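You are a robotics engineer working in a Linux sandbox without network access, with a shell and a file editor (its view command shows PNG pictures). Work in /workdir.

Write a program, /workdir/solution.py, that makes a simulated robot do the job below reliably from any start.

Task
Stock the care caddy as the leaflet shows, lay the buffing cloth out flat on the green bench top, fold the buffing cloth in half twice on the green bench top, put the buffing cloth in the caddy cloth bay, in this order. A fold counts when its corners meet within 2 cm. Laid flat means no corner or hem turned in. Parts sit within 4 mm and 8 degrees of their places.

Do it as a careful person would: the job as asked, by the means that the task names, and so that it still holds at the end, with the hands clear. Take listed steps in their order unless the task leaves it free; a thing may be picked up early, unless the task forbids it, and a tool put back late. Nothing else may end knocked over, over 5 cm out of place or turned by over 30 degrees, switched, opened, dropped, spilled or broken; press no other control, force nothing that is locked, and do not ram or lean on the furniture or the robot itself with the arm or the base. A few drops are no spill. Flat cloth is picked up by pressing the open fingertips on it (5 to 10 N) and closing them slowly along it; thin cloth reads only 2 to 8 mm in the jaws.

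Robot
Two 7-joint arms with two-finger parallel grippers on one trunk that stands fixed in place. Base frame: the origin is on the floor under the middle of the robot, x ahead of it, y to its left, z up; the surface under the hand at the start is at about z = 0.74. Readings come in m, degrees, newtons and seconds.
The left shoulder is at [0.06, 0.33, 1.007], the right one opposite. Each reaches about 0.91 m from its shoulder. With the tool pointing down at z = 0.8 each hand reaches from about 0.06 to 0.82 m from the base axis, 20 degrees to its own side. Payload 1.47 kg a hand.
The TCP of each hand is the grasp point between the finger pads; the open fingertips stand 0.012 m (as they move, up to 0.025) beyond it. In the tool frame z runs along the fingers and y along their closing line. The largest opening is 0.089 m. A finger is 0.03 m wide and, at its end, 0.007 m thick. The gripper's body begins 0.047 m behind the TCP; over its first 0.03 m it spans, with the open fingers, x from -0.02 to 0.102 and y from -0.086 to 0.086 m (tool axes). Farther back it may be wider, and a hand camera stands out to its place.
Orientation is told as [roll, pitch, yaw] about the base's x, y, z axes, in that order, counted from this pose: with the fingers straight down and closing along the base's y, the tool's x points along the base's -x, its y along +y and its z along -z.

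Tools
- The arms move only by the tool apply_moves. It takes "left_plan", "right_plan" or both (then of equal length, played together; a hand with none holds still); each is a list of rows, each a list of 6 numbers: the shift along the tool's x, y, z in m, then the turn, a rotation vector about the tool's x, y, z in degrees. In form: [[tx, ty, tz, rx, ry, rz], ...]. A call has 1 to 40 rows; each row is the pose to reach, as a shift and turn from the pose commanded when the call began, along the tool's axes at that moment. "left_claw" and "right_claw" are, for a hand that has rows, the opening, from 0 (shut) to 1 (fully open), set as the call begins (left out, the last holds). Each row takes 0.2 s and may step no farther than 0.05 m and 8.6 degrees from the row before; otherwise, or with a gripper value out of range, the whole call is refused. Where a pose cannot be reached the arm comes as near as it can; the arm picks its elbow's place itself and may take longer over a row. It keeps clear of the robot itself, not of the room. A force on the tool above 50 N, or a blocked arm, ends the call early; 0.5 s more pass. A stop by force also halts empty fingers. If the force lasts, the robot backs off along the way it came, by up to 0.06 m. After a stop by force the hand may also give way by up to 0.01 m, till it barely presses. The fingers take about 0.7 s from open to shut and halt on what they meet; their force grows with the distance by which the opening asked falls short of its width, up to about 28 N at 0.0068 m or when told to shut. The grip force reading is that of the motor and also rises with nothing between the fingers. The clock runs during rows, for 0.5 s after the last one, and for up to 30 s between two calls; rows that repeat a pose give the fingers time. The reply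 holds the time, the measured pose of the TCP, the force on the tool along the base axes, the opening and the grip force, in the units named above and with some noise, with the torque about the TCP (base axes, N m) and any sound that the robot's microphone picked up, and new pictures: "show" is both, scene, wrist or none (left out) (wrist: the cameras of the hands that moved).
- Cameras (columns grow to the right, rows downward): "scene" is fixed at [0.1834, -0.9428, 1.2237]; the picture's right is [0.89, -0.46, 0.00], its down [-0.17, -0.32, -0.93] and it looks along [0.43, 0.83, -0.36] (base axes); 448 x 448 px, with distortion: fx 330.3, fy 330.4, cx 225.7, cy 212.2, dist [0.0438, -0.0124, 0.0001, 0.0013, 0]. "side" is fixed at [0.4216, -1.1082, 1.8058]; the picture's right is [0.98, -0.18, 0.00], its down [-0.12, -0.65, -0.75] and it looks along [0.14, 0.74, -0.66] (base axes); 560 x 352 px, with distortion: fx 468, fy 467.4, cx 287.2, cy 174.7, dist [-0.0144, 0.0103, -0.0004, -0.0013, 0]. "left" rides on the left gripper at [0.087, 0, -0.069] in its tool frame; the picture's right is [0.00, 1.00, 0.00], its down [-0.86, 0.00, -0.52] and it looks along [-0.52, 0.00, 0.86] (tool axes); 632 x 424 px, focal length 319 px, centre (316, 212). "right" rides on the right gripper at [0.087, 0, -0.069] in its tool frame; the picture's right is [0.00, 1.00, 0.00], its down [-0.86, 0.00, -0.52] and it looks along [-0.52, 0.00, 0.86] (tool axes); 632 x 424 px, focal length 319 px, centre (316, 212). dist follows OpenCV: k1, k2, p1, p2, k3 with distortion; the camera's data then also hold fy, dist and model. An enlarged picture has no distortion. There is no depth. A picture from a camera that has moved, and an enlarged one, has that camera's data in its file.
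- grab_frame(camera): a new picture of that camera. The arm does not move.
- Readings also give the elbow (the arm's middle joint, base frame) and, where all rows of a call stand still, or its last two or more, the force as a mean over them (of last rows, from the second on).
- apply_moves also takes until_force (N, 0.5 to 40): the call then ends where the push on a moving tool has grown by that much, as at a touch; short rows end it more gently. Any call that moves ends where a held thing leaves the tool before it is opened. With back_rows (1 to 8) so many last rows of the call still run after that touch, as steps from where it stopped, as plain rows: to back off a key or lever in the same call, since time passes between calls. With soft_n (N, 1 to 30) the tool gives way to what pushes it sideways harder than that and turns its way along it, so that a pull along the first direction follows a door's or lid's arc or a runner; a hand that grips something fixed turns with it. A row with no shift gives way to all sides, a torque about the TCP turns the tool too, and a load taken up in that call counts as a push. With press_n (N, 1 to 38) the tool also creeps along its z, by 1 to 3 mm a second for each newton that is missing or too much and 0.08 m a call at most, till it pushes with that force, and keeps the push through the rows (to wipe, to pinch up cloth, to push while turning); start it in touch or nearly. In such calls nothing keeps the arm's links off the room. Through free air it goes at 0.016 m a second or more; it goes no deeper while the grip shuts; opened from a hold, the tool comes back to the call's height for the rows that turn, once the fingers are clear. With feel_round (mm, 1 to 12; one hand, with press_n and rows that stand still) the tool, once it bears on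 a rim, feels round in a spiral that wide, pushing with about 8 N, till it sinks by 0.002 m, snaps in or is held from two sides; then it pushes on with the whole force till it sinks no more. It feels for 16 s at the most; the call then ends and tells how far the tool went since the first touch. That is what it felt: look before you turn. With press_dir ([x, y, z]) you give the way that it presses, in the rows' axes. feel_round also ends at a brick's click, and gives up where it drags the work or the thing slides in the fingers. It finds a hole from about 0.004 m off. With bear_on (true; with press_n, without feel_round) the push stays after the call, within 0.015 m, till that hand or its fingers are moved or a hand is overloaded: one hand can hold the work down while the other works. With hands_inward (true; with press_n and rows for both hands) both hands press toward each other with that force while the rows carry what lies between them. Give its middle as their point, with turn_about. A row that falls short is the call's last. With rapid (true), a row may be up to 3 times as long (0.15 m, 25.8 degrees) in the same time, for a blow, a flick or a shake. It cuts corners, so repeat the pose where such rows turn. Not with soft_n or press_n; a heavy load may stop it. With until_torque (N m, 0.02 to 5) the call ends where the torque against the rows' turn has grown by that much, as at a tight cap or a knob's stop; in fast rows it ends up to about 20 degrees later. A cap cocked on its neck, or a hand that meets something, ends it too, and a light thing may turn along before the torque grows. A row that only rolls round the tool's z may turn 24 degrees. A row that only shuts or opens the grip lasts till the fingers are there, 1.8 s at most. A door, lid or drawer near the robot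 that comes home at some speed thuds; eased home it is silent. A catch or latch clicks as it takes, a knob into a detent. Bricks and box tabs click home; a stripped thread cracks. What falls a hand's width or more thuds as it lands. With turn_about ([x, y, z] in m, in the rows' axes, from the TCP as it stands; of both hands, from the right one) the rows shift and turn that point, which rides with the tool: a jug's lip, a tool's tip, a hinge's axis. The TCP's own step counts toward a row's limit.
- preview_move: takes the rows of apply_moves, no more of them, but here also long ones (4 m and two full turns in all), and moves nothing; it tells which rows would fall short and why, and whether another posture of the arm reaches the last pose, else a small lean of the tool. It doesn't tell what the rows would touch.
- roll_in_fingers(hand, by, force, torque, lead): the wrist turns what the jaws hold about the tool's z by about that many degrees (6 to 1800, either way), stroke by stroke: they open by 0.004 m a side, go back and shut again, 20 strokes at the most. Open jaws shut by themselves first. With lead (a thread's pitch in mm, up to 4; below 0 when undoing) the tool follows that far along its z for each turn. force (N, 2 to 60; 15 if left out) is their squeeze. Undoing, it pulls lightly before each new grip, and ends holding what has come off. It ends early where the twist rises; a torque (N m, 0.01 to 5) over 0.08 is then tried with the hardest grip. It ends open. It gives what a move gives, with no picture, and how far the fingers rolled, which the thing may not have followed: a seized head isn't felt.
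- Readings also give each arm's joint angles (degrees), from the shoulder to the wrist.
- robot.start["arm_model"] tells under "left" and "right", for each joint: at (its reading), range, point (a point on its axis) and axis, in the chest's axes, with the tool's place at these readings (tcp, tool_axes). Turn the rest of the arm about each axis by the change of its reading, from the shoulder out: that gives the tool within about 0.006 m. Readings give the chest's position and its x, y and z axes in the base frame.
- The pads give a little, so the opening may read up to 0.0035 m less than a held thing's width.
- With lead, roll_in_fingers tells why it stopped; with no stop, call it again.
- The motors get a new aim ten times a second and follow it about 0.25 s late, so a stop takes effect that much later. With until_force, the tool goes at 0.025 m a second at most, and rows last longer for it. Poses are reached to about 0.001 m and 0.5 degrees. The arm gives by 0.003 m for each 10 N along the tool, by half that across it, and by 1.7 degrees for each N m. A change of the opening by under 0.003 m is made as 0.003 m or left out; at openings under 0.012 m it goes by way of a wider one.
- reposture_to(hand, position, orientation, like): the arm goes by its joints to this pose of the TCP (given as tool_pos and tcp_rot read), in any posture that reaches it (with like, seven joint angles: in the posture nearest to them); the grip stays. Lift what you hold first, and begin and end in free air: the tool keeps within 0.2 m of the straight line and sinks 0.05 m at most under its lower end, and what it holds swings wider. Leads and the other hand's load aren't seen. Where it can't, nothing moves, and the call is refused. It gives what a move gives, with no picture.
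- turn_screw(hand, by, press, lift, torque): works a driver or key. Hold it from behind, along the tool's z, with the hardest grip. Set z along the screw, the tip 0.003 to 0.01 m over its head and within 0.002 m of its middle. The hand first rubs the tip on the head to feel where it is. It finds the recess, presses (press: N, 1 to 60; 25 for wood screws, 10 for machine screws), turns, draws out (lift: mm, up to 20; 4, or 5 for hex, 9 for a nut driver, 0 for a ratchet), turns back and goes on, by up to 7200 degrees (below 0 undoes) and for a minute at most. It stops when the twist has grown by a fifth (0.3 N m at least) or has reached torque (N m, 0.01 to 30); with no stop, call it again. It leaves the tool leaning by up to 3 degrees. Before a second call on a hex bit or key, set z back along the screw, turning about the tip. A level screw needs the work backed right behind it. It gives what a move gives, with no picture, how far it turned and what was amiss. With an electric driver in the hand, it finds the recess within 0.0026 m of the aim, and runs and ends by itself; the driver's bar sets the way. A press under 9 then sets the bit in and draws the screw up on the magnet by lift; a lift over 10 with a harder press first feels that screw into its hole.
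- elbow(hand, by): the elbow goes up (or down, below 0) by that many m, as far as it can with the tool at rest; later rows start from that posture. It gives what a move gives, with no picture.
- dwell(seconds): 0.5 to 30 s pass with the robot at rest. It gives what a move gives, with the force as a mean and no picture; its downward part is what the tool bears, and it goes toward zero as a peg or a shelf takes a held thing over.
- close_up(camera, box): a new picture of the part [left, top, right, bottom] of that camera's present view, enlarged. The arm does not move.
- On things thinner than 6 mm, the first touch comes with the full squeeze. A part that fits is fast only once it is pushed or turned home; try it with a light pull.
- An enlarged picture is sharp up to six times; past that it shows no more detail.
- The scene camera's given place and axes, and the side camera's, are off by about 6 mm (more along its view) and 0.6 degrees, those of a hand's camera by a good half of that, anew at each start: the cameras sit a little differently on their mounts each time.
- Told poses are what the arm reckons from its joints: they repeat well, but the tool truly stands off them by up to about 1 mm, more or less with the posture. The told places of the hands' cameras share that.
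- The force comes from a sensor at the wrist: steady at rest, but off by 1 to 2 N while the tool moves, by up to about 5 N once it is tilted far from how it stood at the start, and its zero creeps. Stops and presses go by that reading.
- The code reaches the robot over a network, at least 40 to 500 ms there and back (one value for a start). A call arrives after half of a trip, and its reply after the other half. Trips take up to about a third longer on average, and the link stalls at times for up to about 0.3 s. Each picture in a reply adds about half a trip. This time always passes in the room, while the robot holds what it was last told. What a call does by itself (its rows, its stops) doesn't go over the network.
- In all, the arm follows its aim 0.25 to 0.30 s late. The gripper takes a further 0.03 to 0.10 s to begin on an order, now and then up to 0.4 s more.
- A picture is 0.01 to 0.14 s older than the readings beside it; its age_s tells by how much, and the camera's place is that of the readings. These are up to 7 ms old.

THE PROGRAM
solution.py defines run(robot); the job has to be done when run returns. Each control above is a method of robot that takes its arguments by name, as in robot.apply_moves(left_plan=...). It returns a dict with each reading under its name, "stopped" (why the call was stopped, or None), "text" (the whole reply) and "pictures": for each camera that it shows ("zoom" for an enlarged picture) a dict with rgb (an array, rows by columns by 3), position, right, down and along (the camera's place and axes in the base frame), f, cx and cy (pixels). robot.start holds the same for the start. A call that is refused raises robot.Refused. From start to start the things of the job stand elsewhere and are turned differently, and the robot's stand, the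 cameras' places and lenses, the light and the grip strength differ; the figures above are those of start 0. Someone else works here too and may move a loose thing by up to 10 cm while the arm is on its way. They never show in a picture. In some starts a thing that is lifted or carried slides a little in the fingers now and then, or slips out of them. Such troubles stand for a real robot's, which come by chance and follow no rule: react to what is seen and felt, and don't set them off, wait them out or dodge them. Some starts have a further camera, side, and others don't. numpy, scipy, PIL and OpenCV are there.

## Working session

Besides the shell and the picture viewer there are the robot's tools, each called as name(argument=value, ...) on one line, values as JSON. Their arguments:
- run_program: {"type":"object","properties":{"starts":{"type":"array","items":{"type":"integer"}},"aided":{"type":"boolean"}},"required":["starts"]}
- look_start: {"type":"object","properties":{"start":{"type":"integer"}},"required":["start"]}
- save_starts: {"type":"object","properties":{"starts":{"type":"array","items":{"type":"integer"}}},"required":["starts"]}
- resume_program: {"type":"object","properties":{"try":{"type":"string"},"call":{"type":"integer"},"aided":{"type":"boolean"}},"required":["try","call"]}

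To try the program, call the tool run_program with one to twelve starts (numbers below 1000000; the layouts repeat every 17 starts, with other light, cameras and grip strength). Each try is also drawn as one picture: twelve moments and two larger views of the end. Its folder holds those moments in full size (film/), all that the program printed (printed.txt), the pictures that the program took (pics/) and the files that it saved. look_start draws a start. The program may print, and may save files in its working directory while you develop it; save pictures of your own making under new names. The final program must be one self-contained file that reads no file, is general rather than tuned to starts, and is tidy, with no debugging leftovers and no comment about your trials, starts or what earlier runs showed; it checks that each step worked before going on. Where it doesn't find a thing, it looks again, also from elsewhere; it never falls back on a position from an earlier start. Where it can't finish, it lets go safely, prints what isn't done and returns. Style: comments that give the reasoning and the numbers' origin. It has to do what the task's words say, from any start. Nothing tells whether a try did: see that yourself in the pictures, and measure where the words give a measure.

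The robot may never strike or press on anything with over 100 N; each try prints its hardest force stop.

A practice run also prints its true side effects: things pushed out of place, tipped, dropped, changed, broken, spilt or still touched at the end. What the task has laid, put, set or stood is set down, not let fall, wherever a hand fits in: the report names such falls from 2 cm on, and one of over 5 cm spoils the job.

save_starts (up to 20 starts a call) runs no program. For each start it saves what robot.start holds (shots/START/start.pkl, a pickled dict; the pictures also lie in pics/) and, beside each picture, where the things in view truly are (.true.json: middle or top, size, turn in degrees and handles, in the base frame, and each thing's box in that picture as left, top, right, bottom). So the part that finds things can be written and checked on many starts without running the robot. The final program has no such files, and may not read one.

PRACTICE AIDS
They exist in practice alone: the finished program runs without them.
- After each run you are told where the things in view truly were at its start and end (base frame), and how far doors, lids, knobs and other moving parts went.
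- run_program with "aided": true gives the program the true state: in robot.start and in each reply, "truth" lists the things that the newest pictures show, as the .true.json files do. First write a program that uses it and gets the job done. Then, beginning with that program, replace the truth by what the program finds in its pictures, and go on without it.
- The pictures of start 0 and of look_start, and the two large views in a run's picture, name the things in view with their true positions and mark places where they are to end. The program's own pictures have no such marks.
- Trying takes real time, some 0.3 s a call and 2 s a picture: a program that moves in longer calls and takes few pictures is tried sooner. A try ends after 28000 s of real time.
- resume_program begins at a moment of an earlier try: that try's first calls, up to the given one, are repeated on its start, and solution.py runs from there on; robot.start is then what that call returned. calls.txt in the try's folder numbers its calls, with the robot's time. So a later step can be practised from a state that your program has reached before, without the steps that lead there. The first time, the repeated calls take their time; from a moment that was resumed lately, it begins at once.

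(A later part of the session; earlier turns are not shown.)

View /workdir/v/a.png

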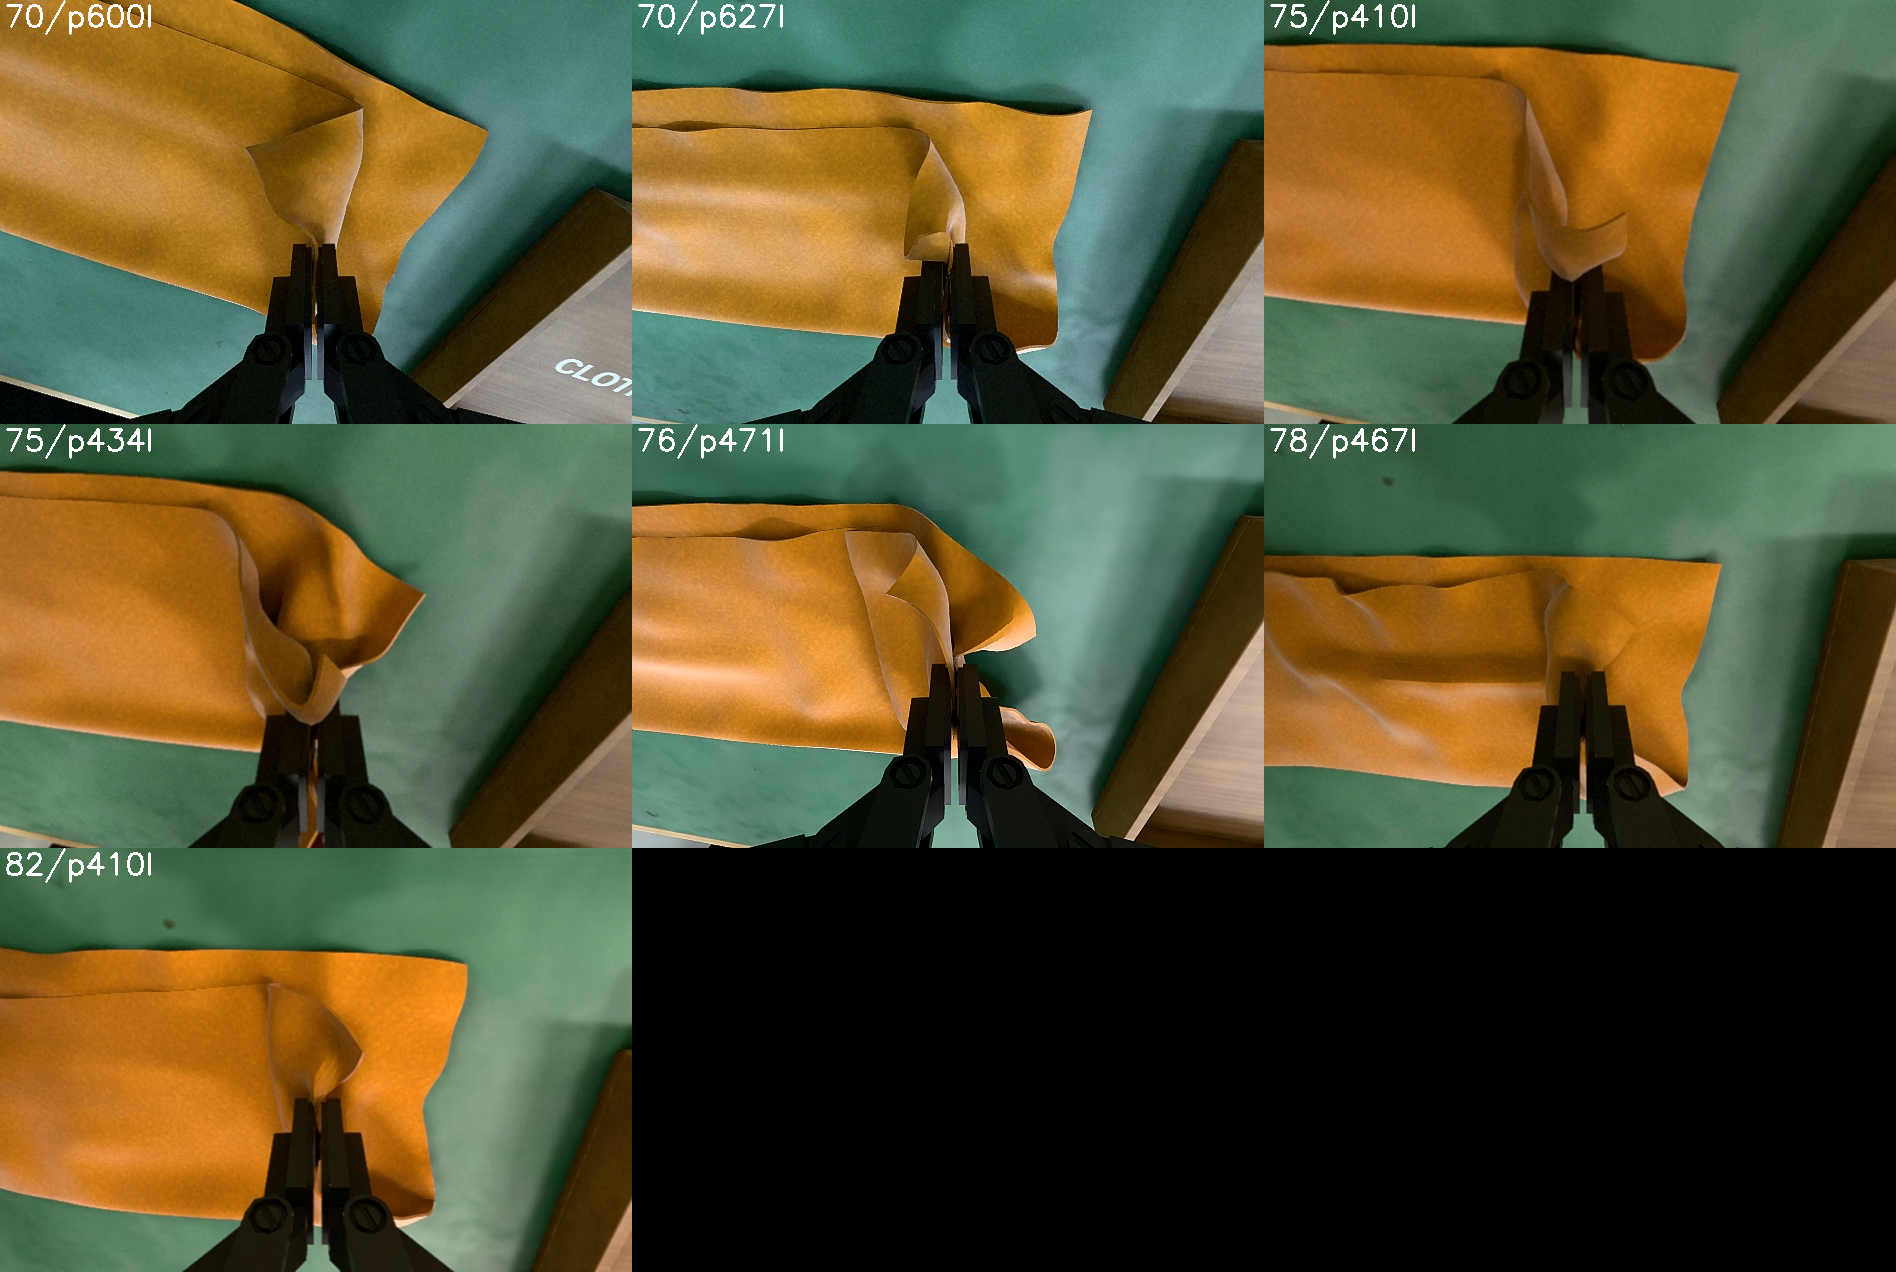

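```bash
cd /workdir; cat dev/x15.py; for s in 68 69 70 73 75 76 78 79 80 82 83; do grep -hE " drawn | join | shut | stretched |LOOK" runs/101_start$s/log.txt | awk -v s=$s '{ if (prev ~ / drawn / && $0 !~ / join /) print s, prev; prev=$0 }' | sed -E 's/yaw.*F\[[^]]*\]//' | cut -c1-150; done; cat dev/mkres.py vv.sh dev/x28.py | head -150
```

```text
def folds(c,b,g):
    global SNAP,WRIST
    SNAP=('laid','up'); WRIST=('shut',)
    c.folds=0; o=show(c); c.fold(o); o=show(c); print(c.neat(o,1)); c.fold(o); o=show(c); print(c.neat(o,2))
    c.put_away(o); o=show(c); print(c.neat(o,2),c.in_bay(o))
def shake(c,b,g):
    o=show(c); a,bb,wh=c.pairs(o)[0]; way=heading(180)
    plan=c.lay_plan(o,(a,bb),0,way,0.27,True); c.press_on(*plan); c.shut(); P=plan[0]
    c.carry({h:[P[h][2],(at((c.near+0.14,P[h][3][0][1]),P[h][3][0][2]+0.01),P[h][2][1])] for h in HANDS},step=0.03)
    _snap(c,'hang'); g.call('dwell',seconds=3); _snap(c,'dwell')
    for A in (0.02,0.04,0.06):
        r=g.play({h:[(g.pose(h)[0]+k*A*way,g.pose(h)[1]) for k in (1,-1,1,-1,1,-1,0)] for h in HANDS},step=0.15,rapid=True); print(r['stopped'],[g.opening(h) for h in HANDS])
        _snap(c,'sh%d'%(A*100)); g.call('dwell',seconds=2); _snap(c,'after')
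    c.stretch_and_lay({h:[P[h][0],P[h][1],g.pose(h)]+P[h][3:] for h in HANDS},way,True); show(c)
68 #134 t=231 drawn l[464, 332, 755]  w4.0 [0, 204, 195] [4, 180, 153]
68 #220 t=427 drawn l[567, 291, 756]  w2.9 [962, 242, 242] [952, 368, 221] [0, 275, -45]
69 #123 t=190 drawn l[540, 332, 756]  w5.9 [261, 184, 172]
69 #208 t=362 drawn l[538, 333, 753]  w1.8 [173, 331, 325] [76, 311, 311]
69 #297 t=554 drawn l[668, 317, 756]  w2.4 [2, 200, 83] [906, 270, 0] [33, 239, -44] [0, 176, -42]
70 #210 t=331 drawn l[496, 332, 757]  w5.1
70 #252 t=409 drawn r[583, 28, 755]  w2.7 [146, 205, 22] [29, 225, -14] [0, 179, -60] [0, 212, -63]
70 #276 t=464 drawn l[496, 332, 753]  w1.2 [882, 370, 357] [74, 355, 348] [924, 184, 158] [135, 237, 205]
70 #455 t=778 drawn l[454, 299, 757]  w2.7 [909, 341, 209] [384, 190, 188] [0, 272, -47]
73 #126 t=191 drawn l[461, 384, 756]  w5.6
75 #158 t=262 drawn l[533, 445, 755]  w2.3 [994, 182, 133] [896, 330, 38] [10, 274, 69]
75 #366 t=640 drawn r[404, 122, 755]  w2.7 [959, 224, 224] [951, 364, 204] [36, 286, -66]
78 #149 t=252 drawn r[649, 30, 755]  w3.6 [855, 259, 81] [0, 191, -125]
80 #377 t=727 drawn r[530, 237, 759]  w3.2 [0, 245, 4] [643, 244, -108]
80 #402 t=785 drawn l[398, 516, 756]  w2.5 [678, 178, 146] [679, 340, -22] [35, 308, -93] [122, 304, -105]
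82 #128 t=195 drawn l[597, 332, 758]  w6.1 [987, 184, 167] [341, 185, 151]
82 #178 t=316 drawn r[651, 28, 757]  w2.9 [269, 284, 19] [7, 292, -10] [0, 272, -51]
83 #238 t=496 drawn l[480, 245, 759]  w3.7 [636, 199, -27] [124, 226, -75]
83 #289 t=617 drawn l[461, 383, 755]  w3.9 [30, 204, 197] [0, 179, 127]
83 #311 t=674 drawn l[463, 382, 754]  w7.6 [0, 193, 171]
83 #334 t=732 drawn l[462, 383, 754]  w5.5 [175, 200, 161]
# mkres.py RUN/S@CALL=fn ... -> dev/res.py : benches as those runs knew them, picked by the clock
exec(open('/workdir/dev/ld.py').read())
import os
R=[]
for spec in sys.argv[1:]:
    spec,fn=spec.split('='); run,call=spec.split('@'); run=run.replace('/','_start'); n=int(run.split('start')[1]); call=int(call)
    t=float([l for l in open(f'runs/{run}/calls.txt') if l.split()[0]==str(call)][0].split()[1])
    ds=[pickle.load(open(f,'rb')) for f in sorted(glob.glob(f'runs/{run}/p*r.pkl'))]; d=([x for x in ds if x['read']['clock']<=t+1] or ds)[-1]
    g,vs,T=shot(n%17); lf=Leaflet.find(vs); c0=T['care caddy']['centre']; c=d['truth'].get('care caddy') or T['care caddy']
    sp=(d['truth'].get('buffing cloth') or T['buffing cloth'])['centre']
    R.append((t,fn,[c['centre'][0],c['centre'][1],float(np.radians(c['yaw']+90))],c0[0]-0.254,c0[1]+0.667,lf.tolist(),d['mount'].tolist(),'side' in g.robot.start['pictures'],list(sp)))
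open('/workdir/dev/res.py','w').write(f'''
RES={R!r}
def run(robot):
    b=Bench.__new__(Bench); g=b.rig=Rig(robot); b.steps=leaflet_steps(); b.parts=sum(b.steps,[])
    t=g.call('dwell',seconds=0.5)['clock']; _,fn,cad,b.front,g.wall_y,lf,mt,g.hasside,sp=min(RES,key=lambda r:abs(r[0]+1-t))
    b.caddy=Caddy(cad); b.leaflet=np.array(lf); g.obstacles=Leaflet.blocks(b.leaflet); g.mount['right']=np.array(mt)
    for p in b.parts: p.pose=p.seat(b.caddy); p.seated=True
    c=Cloth(b); c.spot=at(sp,BENCH); print(fn,time.strftime('%X'))
    try: globals()[fn](c,b,g)
    except Exception: print(traceback.format_exc()[-900:])
    print('rt',round(time.time()-g.t0),g.now['clock']-t,time.strftime('%X'))
def show(c):
    o=c.look(); c.debug('sides',[],o); return o
''')
print([r[:2] for r in R])
#!/bin/sh
echo "V=dict($2)" > /workdir/dev/v.py; cd /workdir; ./mk.sh quiet.py r1.py c1.py res.py v.py $1 >/dev/null
SNAP=V.get('snap',()); WRIST=V.get('wrist',()); VAR.update(V)
def wr(c,tag,h,box=(106,100,526,380)):
    g=c.rig; p=g.call('close_up',camera=h,box=list(box))['pictures']['zoom']; pickle.dump(dict(pic=p),open(f'w{g.n:03d}_{tag}.pkl','wb'))
def tc(c): return np.round(np.array(c.rig.truth['buffing cloth']['own_corners'])*1e3).astype(int).tolist()
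def ap(c): return _apart(c.rig.truth['buffing cloth']['own_corners'],c.folds)
def step(c,P,at=()):
    for i in range(len(next(iter(P.values())))):
        c.carry({h:[p[i]] for h,p in P.items()})
        if i in at: _snap(c,f'c{i}'); print(i,tc(c),ap(c),[(np.round(c.fingertip(h)*1e3).tolist(),c.rig.opening(h)) for h in P])
def omega(c,b,g):
    c.folds=2; o=show(c); print(V); m=o.middles(); bite=V.get('bite',0.085); press=V.get('press',10); cad=b.caddy
    mid=at(m.mean(0),BENCH); C=np.mean(g.truth['buffing cloth']['own_corners'],0)
    axes=sorted([unit(m[0]-m[2]),unit(m[1]-m[3])],key=lambda a:-abs(a[0])); axes=[a*np.sign(a@(C-mid)) for a in axes]
    u,v=axes[::V.get('axis',1)]; p=mid+V.get('du',0)*u+V.get('dv',0)*v
    way=heading(np.degrees(cad.pose[2])); bay=cad.point(Caddy.BAY,Caddy.BAY_FLOOR)
    for h in HANDS[::-1]:
        b.park(OTHER[h]); turned=wrap(bearing(way)-bearing(u),180); R=turn(UP,np.radians(turned)); e=bay+R@(p-mid)
        pts=[p,p+0.1*UP,e+0.1*UP,e+0.035*UP,e+0.014*UP]
        plan=c.plan({h:c.routes(h,pts,bearing(u),turned,openings=(bite,bite),turning=(2,3))})
        if plan: break
    P=plan[0][h]; print(h,turned)
    c.press_on(*plan,bite=bite,press=press); ops=np.linspace(bite,0,V.get('n',9))
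    c.slide({h:0*way},ops,press); g.grip(h,0,rows=4,press_n=press); wr(c,'shut_%.1f'%(g.opening(h)*1e3),h); _snap(c,'shut'); print(tc(c),ap(c))
    step(c,{h:P[2:]},(0,1)); rp=V.get('rp',8)
    g.grip(h,0,rows=6,press_n=rp); wr(c,'down',h); print(tc(c),ap(c))
    c.slide({h:0*way},np.linspace(0.005,bite,V.get('m',7)),rp); wr(c,'open',h); print(tc(c),ap(c)); c.lift_off(); c.spot=bay; show(c)
def stroke(c,strokes,openings=(0.013, 0.033, 0.052, 0.068, 0.08, FULL_OPENING),press=5):
    routes={h:c.routes(h,[at(p+by*heading(w),BENCH) for by in (0,(openings[-1]-openings[0])/2)],w,openings=(openings[0],openings[-1])) for h,(p,w) in strokes.items()}
    plan=c.plan(routes)
    if plan is None: print('no stroke'); return
    ways={h:heading(w) for h,(_,w) in strokes.items()}
    paths={h:[(pos,turn(np.cross(ways[h],UP),np.radians(0.7))@rot) for pos,rot in path] for h,path in plan[0].items()}
    c.press_on(paths,plan[1],bite=openings[0],press=press); c.slide(ways,openings,press=press); c.lift_off()
def f1(c,b,g,again=True):
    c.folds=0; o=show(c); print(V); Q=o.quadrangle()[0]; sc=V.get('scoop'); bite=V.get('bite',0.036 if sc else 0.045)
    d=(bite-0.016)/2 if sc else bite/2+0.011; apex=(bite-0.008)/2 if sc else d; hgt=apex if sc else bite/2; ins=V.get('inset',0.017)
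    i=np.argmax(o.middles()[:,0]*V.get('far',-1)); ends=sorted([(Q[i],Q[(i+1)%4],Q[i-1]),(Q[i-1],Q[i-2],Q[i])],key=lambda e:-e[0][1])
    routes={}; strokes={}; ways={}
    for h,(a,z,other) in zip(HANDS,ends):
        way=ways[h]=unit(z-a); side=unit(other-a); s=at(a+d*way+ins*side,BENCH); e=at(z-(apex+hgt-V.get('over',0))*way+(ins+0.001)*side,BENCH)
        s2=at(a+(apex+hgt)*way+ins*side,BENCH); arc=[s2+k*(e-s2)+V.get('arc',0.357)*np.linalg.norm(e-s2)*UP for k in (0.35,0.65)]
        routes[h]=c.routes(h,[s]+arc+[e+0.014*UP,e+(apex+hgt+0.005)*way+0.012*UP],bearing(way),openings=(bite,0.02))
        strokes[h]=(z-(2*apex+0.018)*way+V.get('wi',0.03)*side,bearing(way))
    plan=c.plan(routes); P=plan[0]
    if sc:
        for h in HANDS: P[h][1]=(P[h][1][0],turn(np.cross(ways[h],UP),np.radians(1))@P[h][1][1])
        c.press_on(*plan,bite=bite,press=5); c.slide(ways,np.linspace(bite,0,5),5); g.grip(HANDS,0,rows=4,press_n=5)
    else:
        c.press_on(*plan); c.shut()
    print([g.opening(h) for h in HANDS]); c.folds=1; c.spot=(o.centre+o.middles()[i-2])/2
    if V.get('pics'): wr(c,'shut','right')
    c.carry({h:p[2:-1] for h,p in P.items()})
    if V.get('pics'): wr(c,'laid','right')
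    c.unroll(P)
    if V.get('pics'): show(c)
    stroke(c,strokes,*([(0.013,0.033,0.052,0.068)] if sc else [])); show(c)
def f2(c,b,g):
    c.folds=1; o=show(c); print(V); m=o.middles(); taken=V.get('taken',0.045)
    ends=sorted(max(m[0::2],m[1::2],key=lambda e:np.linalg.norm(e[0]-e[1])),key=lambda p:p[1])[::V.get('end',1)]
    hem,target=ends; way=unit(target-hem); side=np.cross(UP,way)*V.get('along',0); hem=hem+side; target=target+side
    start,end=at(hem+taken*way,BENCH),at(target-(taken-V.get('over',0))*way,BENCH)
    arc=[start+k*(end-start)+0.357*np.linalg.norm(end-start)*UP for k in (0.35,0.65)]
    pts=arc+[end+V.get('z1',0.018)*UP,end+(taken+V.get('on',0.008))*way+V.get('z2',0.016)*UP]
    plan=c.edge_plan(hem,way,taken,pts,0,0.02); (h,P),=plan[0].items(); bite=taken+0.008; press=V.get('press',7)
    P[1]=(P[1][0],turn(np.cross(way,UP),np.radians(V.get('tilt',2)))@P[1][1])
    c.press_on(*plan,bite=bite,press=press); c.slide({h:way},np.linspace(bite,0,int(bite/0.011)+2),press); g.grip(h,0,rows=4,press_n=press)
    wr(c,'shut_%.1f'%(g.opening(h)*1e3),h); c.folds=2; c.spot=(hem+3*target)/4
    step(c,{h:P[2:-1]},(0,)); wr(c,'laid_%.1f'%(g.opening(h)*1e3),h)
    print(tc(c)); g.grip(h,V.get('op',0.02),rows=2)
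    g.play({h:P[-1:]},step=0.01,anyway=True); wr(c,'on',h); print(tc(c)); g.grip(h,V.get('op',0.02),rows=5,press_n=7); wr(c,'pat',h); print(tc(c)); c.lift_off(); show(c)
def scoop2(c,plan,ways,taken,dz,press,cap=0.2,n=0.009):
    g=c.rig; bite=taken+c.BESIDE; base={h:p[1][1] for h,p in plan[0].items()}
    tilt=lambda h,o:turn(np.cross(ways[h],UP),np.arcsin(min(dz/(o+0.007),cap)))@base[h]
    P={h:[p[0],(p[1][0]+tip_length(bite)*(base[h]-tilt(h,bite))[:,2],tilt(h,bite))] for h,p in plan[0].items()}
    c.press_on(P,plan[1],bite=bite,press=press); ops=np.linspace(bite,0,int(bite/n)+2); out=[]
    for a,o in zip(ops,ops[1:]):
        paths={}
        for h,w in ways.items():
            pos,rot=g.pose(h); r2=tilt(h,o); s=np.sign(rot[:,1]@w)
            out.append(round(float(np.array(g.now[h+'_wrist_torque'])@np.cross(w,UP)/max(abs(g.now[h+'_wrist_force'][2]),0.1)/(a/2+0.004)),1))
            paths[h]=[(pos+rot@(0,s*a/2,tip_length(a))-r2@(0,s*o/2,tip_length(o)),r2)]
        g.play(paths,step=0.01,grip=o,hold=1,anyway=True,press_n=press)
    g.grip(list(ways),0,rows=4,press_n=press); print('share',out,[g.opening(h) for h in ways])
def tries(c,b,g):
    c.folds=1; o=show(c); print(V); m=o.middles(); b.park('right'); h='left'
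    ends=sorted(max(m[0::2],m[1::2],key=lambda e:np.linalg.norm(e[0]-e[1])),key=lambda p:p[1])
    for k,(end,along,taken,dz,press) in enumerate(V['tries']):
        hem,target=ends[end],ends[1-end]; way=unit(target-hem); hem=hem+(along,0,0)
        plan=c.edge_plan(hem,way,taken,[hem+0.03*UP+0.04*way],0,0.02); (h,P),=plan[0].items()
        scoop2(c,plan,{h:way},taken,dz,press); w1=g.opening(h)
        d=0.03*UP+0.012*way; g.go(h,g.pose(h)[0]+d,step=0.01,anyway=True); w2=g.opening(h)
        wr(c,f'{k}_{w1*1e3:.1f}_{w2*1e3:.1f}',h,(166,140,466,340)); print((end,along,taken,dz,press),w1,w2,tc(c))
        g.go(h,g.pose(h)[0]-d,step=0.01,anyway=True)
        c.slide({h:-way},np.linspace(0.012,taken+0.012,3),3); c.lift_off()
    show(c)
```

```bash
cd /workdir; for r in 097 098 099 100 101; do for d in runs/${r}_start*; do [ -f $d/log.txt ] && awk -v s=${d#runs/} '/^CLOTH/{c=1} /^   ! /{print s, c?"CLOTH":"stock", $0}' $d/log.txt; done; done | sed -E 's/ +! [0-9]+ / /' | cut -c1-170 | grep -v "touch" | sed -E 's/[0-9]+\.[0-9]+/N/g; s/row [0-9]+( of [0-9]+)?/row/; s/^[0-9]+_start[0-9]+ //' | sort | uniq -c | sort -rn | head -40
```

```text
     38 CLOTH right hand out of reach, approached as far as the arm can: row (row 1: the arm would meet the other arm; short by N m and N degrees)
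     29 CLOTH right hand out of reach, approached as far as the arm can: row (row 1: the arm is stretched; short by N m and N degrees)
     11 CLOTH left hand out of reach, approached as far as the arm can: row (row 1: the arm is stretched; short by N m and N degrees)
      9 CLOTH stopped in row (left hand): the arm was blocked (arm near the other arm); the commanded pose is now the measured one
      5 CLOTH right hand out of reach, approached as far as the arm can: row (row 14: the arm would meet the other arm; short by N m and N degrees)
      3 stock stopped in row (right hand): the held thing left the tool; the commanded pose is now the measured one
      3 stock heard: thud
      2 CLOTH the left forearm leant on something, up to 5 N
      2 CLOTH the left forearm leant on something, up to 4 N
      2 CLOTH the left forearm leant on something, up to 10 N
      2 CLOTH stopped in row (right hand): the force on the tool passed its limit at 50 N (the readings are from after the stop); the commanded pose is now the meas
      1 CLOTH the left forearm leant on something, up to 8 N
      1 CLOTH the left forearm leant on something, up to 6 N
      1 CLOTH the left forearm leant on something, up to 19 N
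      1 CLOTH stopped in row (right hand): the held thing left the tool; the commanded pose is now the measured one
      1 CLOTH stopped in row (left hand): the force on the tool passed its limit at 50 N (the readings are from after the stop); the commanded pose is now the meas
      1 CLOTH stopped in row (left hand): the arm was blocked (hand on the other arm); the commanded pose is now the measured one
      1 CLOTH right hand out of reach, approached as far as the arm can: row (row 6: the arm would meet the other arm; short by N m and N degrees)
      1 CLOTH right hand out of reach, approached as far as the arm can: row (row 13: the arm would meet the other arm; short by N m and N degrees)
      1 CLOTH left hand out of reach, approached as far as the arm can: row (row 1: the arm would meet the other arm; short by N m and N degrees)
      1 CLOTH heard: thud
```

```bash
cd /workdir; grep -B3 -A2 -E "held thing left|leant on|passed its limit|hand on the other" runs/10[01]_start*/log.txt | grep -v LOOK | cut -c6-210 | head -90; grep -c "other arm" runs/101_*/log.txt
```

```text
100_start58/log.txt-#195 t=321 chose [667, 391, 742] [638, 110, 742] [1, 1000] [0, -1, 230]
100_start58/log.txt-#202 t=342 shut r[631, 148, 746] yaw234 ln10 sw-6 F[-0.1, 0.0, 3.4] w3.2 l[630, 391, 744] yaw264 ln0 sw-43 F[0.3, -0.5, 3.0] w4.5
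100_start58/log.txt:   ! 203 stopped in row 10 (left hand): the force on the tool passed its limit at 50 N (the readings are from after the stop); the commanded pose is now the measured one
100_start58/log.txt-With the cloth: an arm was stopped with the cloth.

101_start80/log.txt-#464 t=940 laid l[539, 448, 757] yaw90 ln0 sw-24 F[1.4, 0.1, 0.6] w2.5 r[536, 228, 759] yaw125 ln10 sw2 F[0.0, -0.4, -0.3] w3.6
101_start80/log.txt-#475 t=960 chose [344, 420, 742] [426, 159, 742] [808, 808] [0, 1, 220]
101_start80/log.txt:   ! 482 stopped in row 4 (right hand): the force on the tool passed its limit at 50 N (the readings are from after the stop); the commanded pose is now the measured one
101_start80/log.txt-#485 t=982 shut r[453, 187, 774] yaw290 ln0 sw-2 F[-0.6, 0.2, 6.5] w0.0 l[378, 413, 751] yaw279 ln1 sw-38 F[1.5, -0.4, 1.0] w0.0

101_start80/log.txt-#506 t=1051 laid l[398, 437, 758] yaw270 ln10 sw-32 F[1.0, -0.4, 0.9] w3.2 r[398, 236, 758] yaw270 ln10 sw1 F[0.0, -0.1, -0.4] w5.0
101_start80/log.txt-#515 t=1067 chose [507, 450, 742] [479, 163, 742] [206, 1] [0, -1, 230]
101_start80/log.txt:   ! 521 stopped in row 1 (right hand): the force on the tool passed its limit at 50 N (the readings are from after the stop); the commanded pose is now the measured one
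101_start80/log.txt-#521 t=1090 shut r[450, 189, 774] yaw264 ln2 sw5 F[0.3, -0.7, -0.9] w4.0 l[474, 447, 748] yaw264 ln0 sw-35 F[1.7, -0.2, 0.9] w0.0
runs/101_start68/log.txt:0
runs/101_start69/log.txt:0
runs/101_start70/log.txt:0
runs/101_start71/log.txt:0
runs/101_start73/log.txt:0
runs/101_start75/log.txt:0
runs/101_start76/log.txt:0
runs/101_start78/log.txt:0
runs/101_start79/log.txt:0
runs/101_start80/log.txt:0
runs/101_start82/log.txt:0
runs/101_start83/log.txt:0
```

```bash
cd /workdir; N=245 TOP=1 python3 dev/story.py 101/73:150: 101/76:140:432 101/78:140:300
```

```text
Traceback (most recent call last):
  File "/workdir/dev/story.py", line 6, in <module>
    run,*r=spec.split(':'); lo=int(r[0]) if r and r[0] else 0; hi=int(r[1]) if len(r)>1 else 9999
                                                                  ~~~^^^^^^
ValueError: invalid literal for int() with base 10: ''
```

View /workdir/v/a.png

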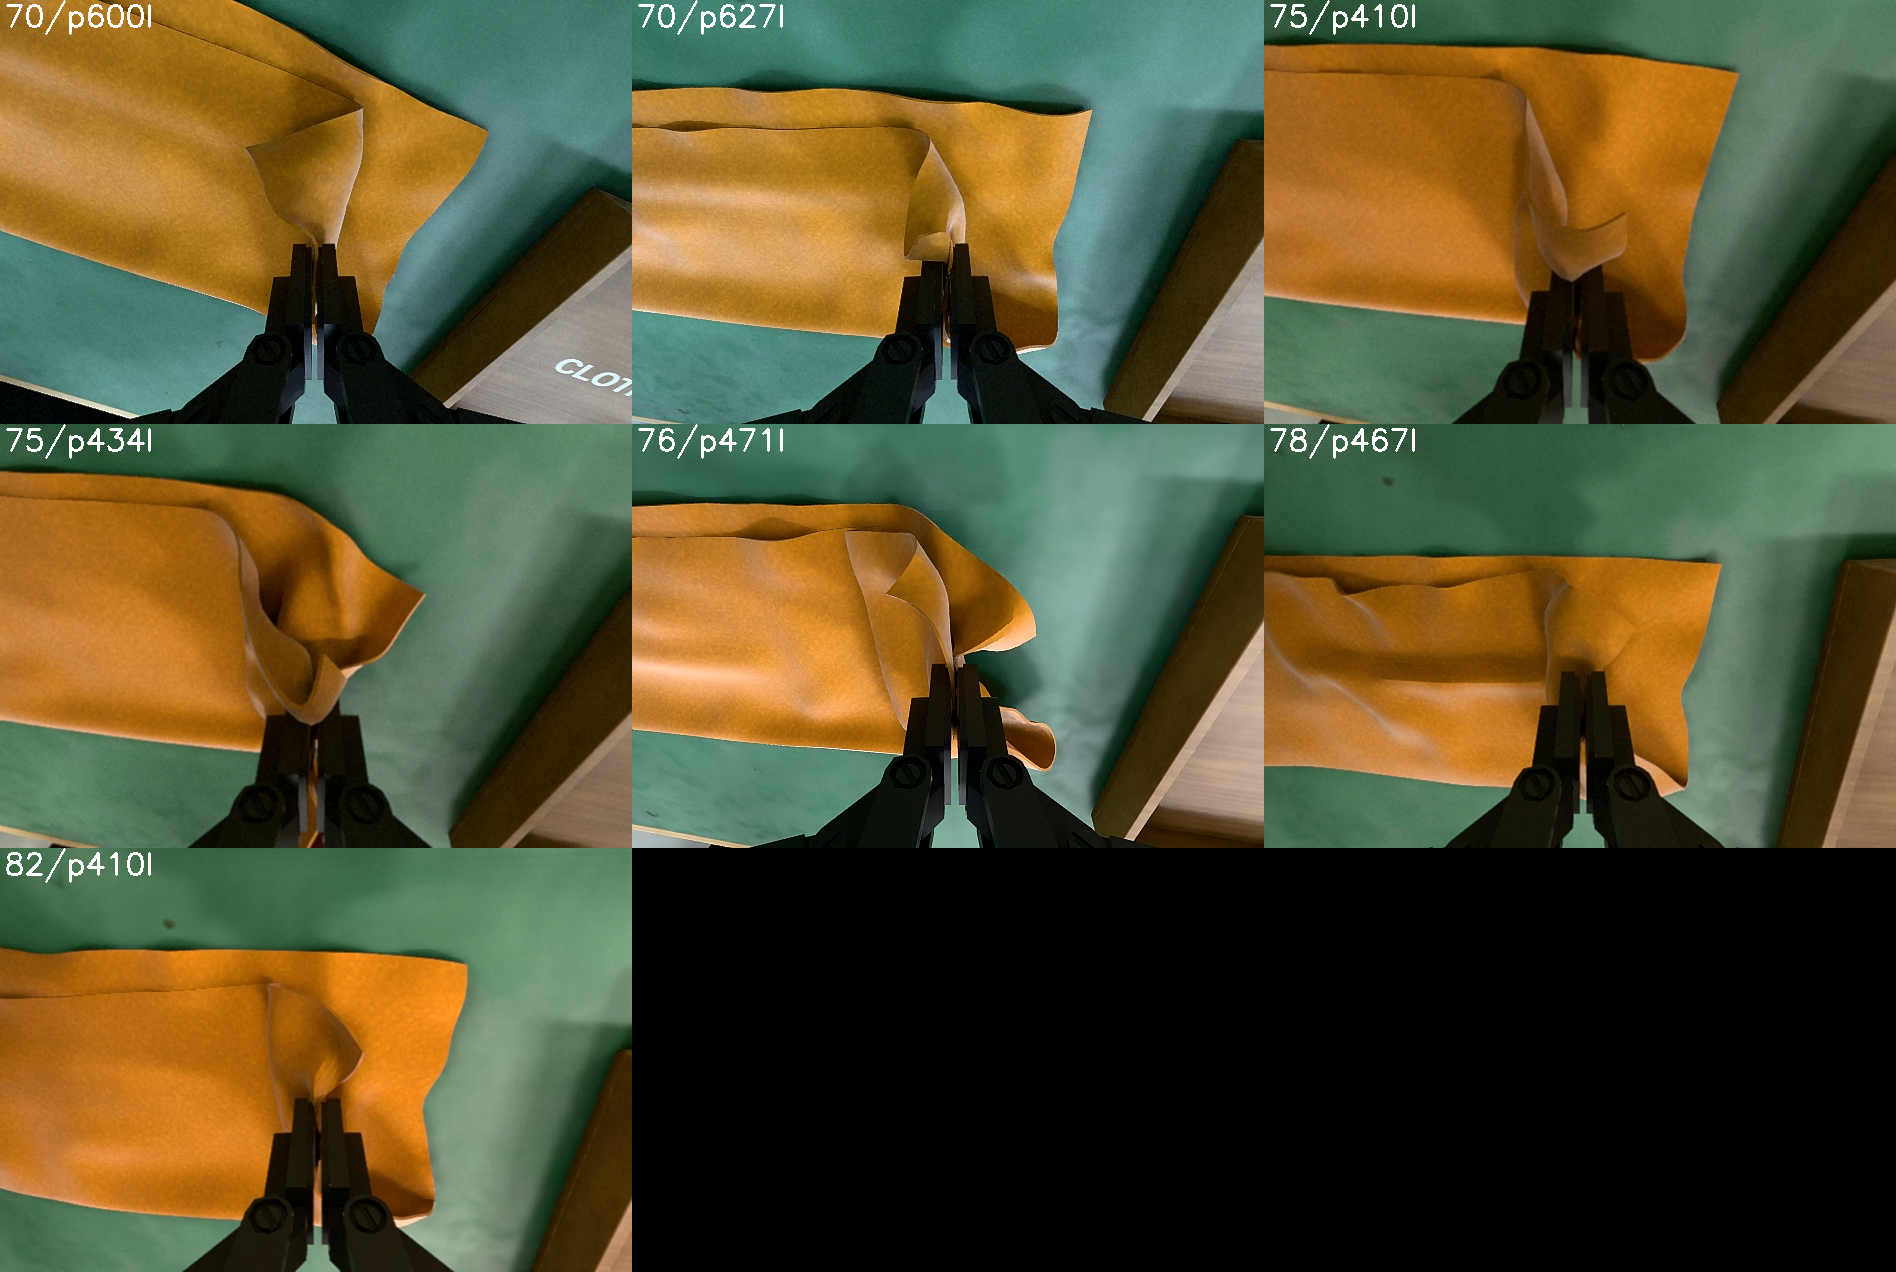

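```bash
cd /workdir; for s in 73 76; do grep -hE " chose | shut | stretched " runs/101_start$s/log.txt | sed -E 's/ sw-?[0-9]+ F\[[^]]*\]//g' | cut -c1-130 | sed -n 5,24p; done
```

```text
#173 t=286 chose [315, 319, 742] [292, 90, 742] [855, 927] [0, 1, 250]
#181 t=307 shut r[329, 114, 744] yaw263 ln10 w4.0 l[352, 292, 745] yaw270 ln10 w6.5
#183 t=311 stretched l[323, 282, 1017] yaw270 ln10 w3.7 r[323, 91, 1016] yaw270 ln10 w2.5
#194 t=332 chose [345, 280, 742] [336, 64, 742] [204, 854] [0, 1, 250]
#201 t=363 shut r[372, 94, 744] yaw268 ln10 w2.5 l[381, 256, 745] yaw268 ln10 w4.0
#203 t=367 stretched l[323, 260, 1016] yaw270 ln10 w4.0 r[323, 89, 1017] yaw270 ln10 w2.5
#214 t=386 chose [409, 331, 742] [374, 95, 742] [632, 969] [0, 1, 250]
#222 t=406 shut r[412, 119, 744] yaw263 ln10 w4.0 l[435, 298, 747] yaw255 ln10 w4.7
#224 t=411 stretched l[322, 279, 1017] yaw270 ln10 w4.0 r[322, 92, 1014] yaw270 ln10 w4.0
#235 t=430 chose [660, 305, 742] [630, 66, 742] [13, 722] [0, -1, 230]
#241 t=444 shut r[598, 100, 749] yaw270 ln11 w4.0 l[626, 279, 746] yaw263 ln10 w8.1
#243 t=448 stretched l[632, 279, 1018] yaw270 ln10 w4.7 r[632, 91, 1019] yaw270 ln20 w4.0
#260 t=476 shut l[497, 296, 742] yaw245 ln0 w2.5
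#262 t=484 stretched l[323, 370, 1017] yaw270 ln0 w2.5 r[323, 80, 1017] yaw295 ln0 w4.0
#278 t=517 shut r[441, 227, 750] yaw72 ln30 w2.5
#280 t=524 stretched l[323, 312, 1016] yaw318 ln0 w2.5 r[322, 91, 1020] yaw90 ln20 w2.5
#292 t=548 chose [434, 360, 742] [408, 68, 742] [896, 301] [0, 1, 333]
#298 t=567 shut r[440, 81, 742] yaw273 ln1 w3.7 l[467, 342, 742] yaw263 ln1 w2.5
#300 t=572 stretched l[323, 349, 1015] yaw270 ln0 w1.9 r[323, 79, 1013] yaw270 ln0 w2.5
#383 t=703 chose [632, 365, 742] [634, 76, 742] [658, 98] [0, -1, 230]
#251 t=458 shut r[579, 76, 742] yaw313 ln0 w2.9 l[459, 303, 743] yaw118 ln0 w2.3
#253 t=464 stretched l[368, 363, 1017] yaw90 ln0 w2.3 r[367, 79, 1015] yaw270 ln0 w2.9
#274 t=512 shut l[424, 149, 747] yaw346 ln20 w2.3
#276 t=520 stretched l[369, 301, 1019] yaw270 ln10 w2.3 r[367, 78, 1016] yaw158 ln0 w2.9
#295 t=552 chose [382, 295, 742] [402, 45, 742] [351, 526] [0, 1, 220]
#303 t=578 shut r[437, 55, 741] yaw266 ln1 w3.6 l[419, 295, 742] yaw292 ln0 w2.9
#305 t=583 stretched l[367, 330, 1013] yaw270 ln0 w2.9 r[367, 79, 1013] yaw270 ln1 w3.6
#362 t=685 chose [432, 360, 742] [380, 70, 742] [333, 759] [0, 1, 220]
#369 t=708 shut r[415, 83, 741] yaw269 ln1 w2.9 l[463, 341, 743] yaw261 ln0 w2.9
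#371 t=713 stretched l[367, 354, 1014] yaw270 ln0 w2.9 r[367, 77, 1013] yaw270 ln0 w2.9
#493 t=944 shut l[633, 325, 745] yaw316 ln0 w3.2
#506 t=986 shut r[449, 240, 749] yaw72 ln30 w3.2
#511 t=995 stretched l[368, 243, 1017] yaw153 ln0 w2.9 r[367, 92, 1022] yaw90 ln20 w3.2
#530 t=1036 shut l[635, 64, 743] yaw218 ln0 w3.2
```

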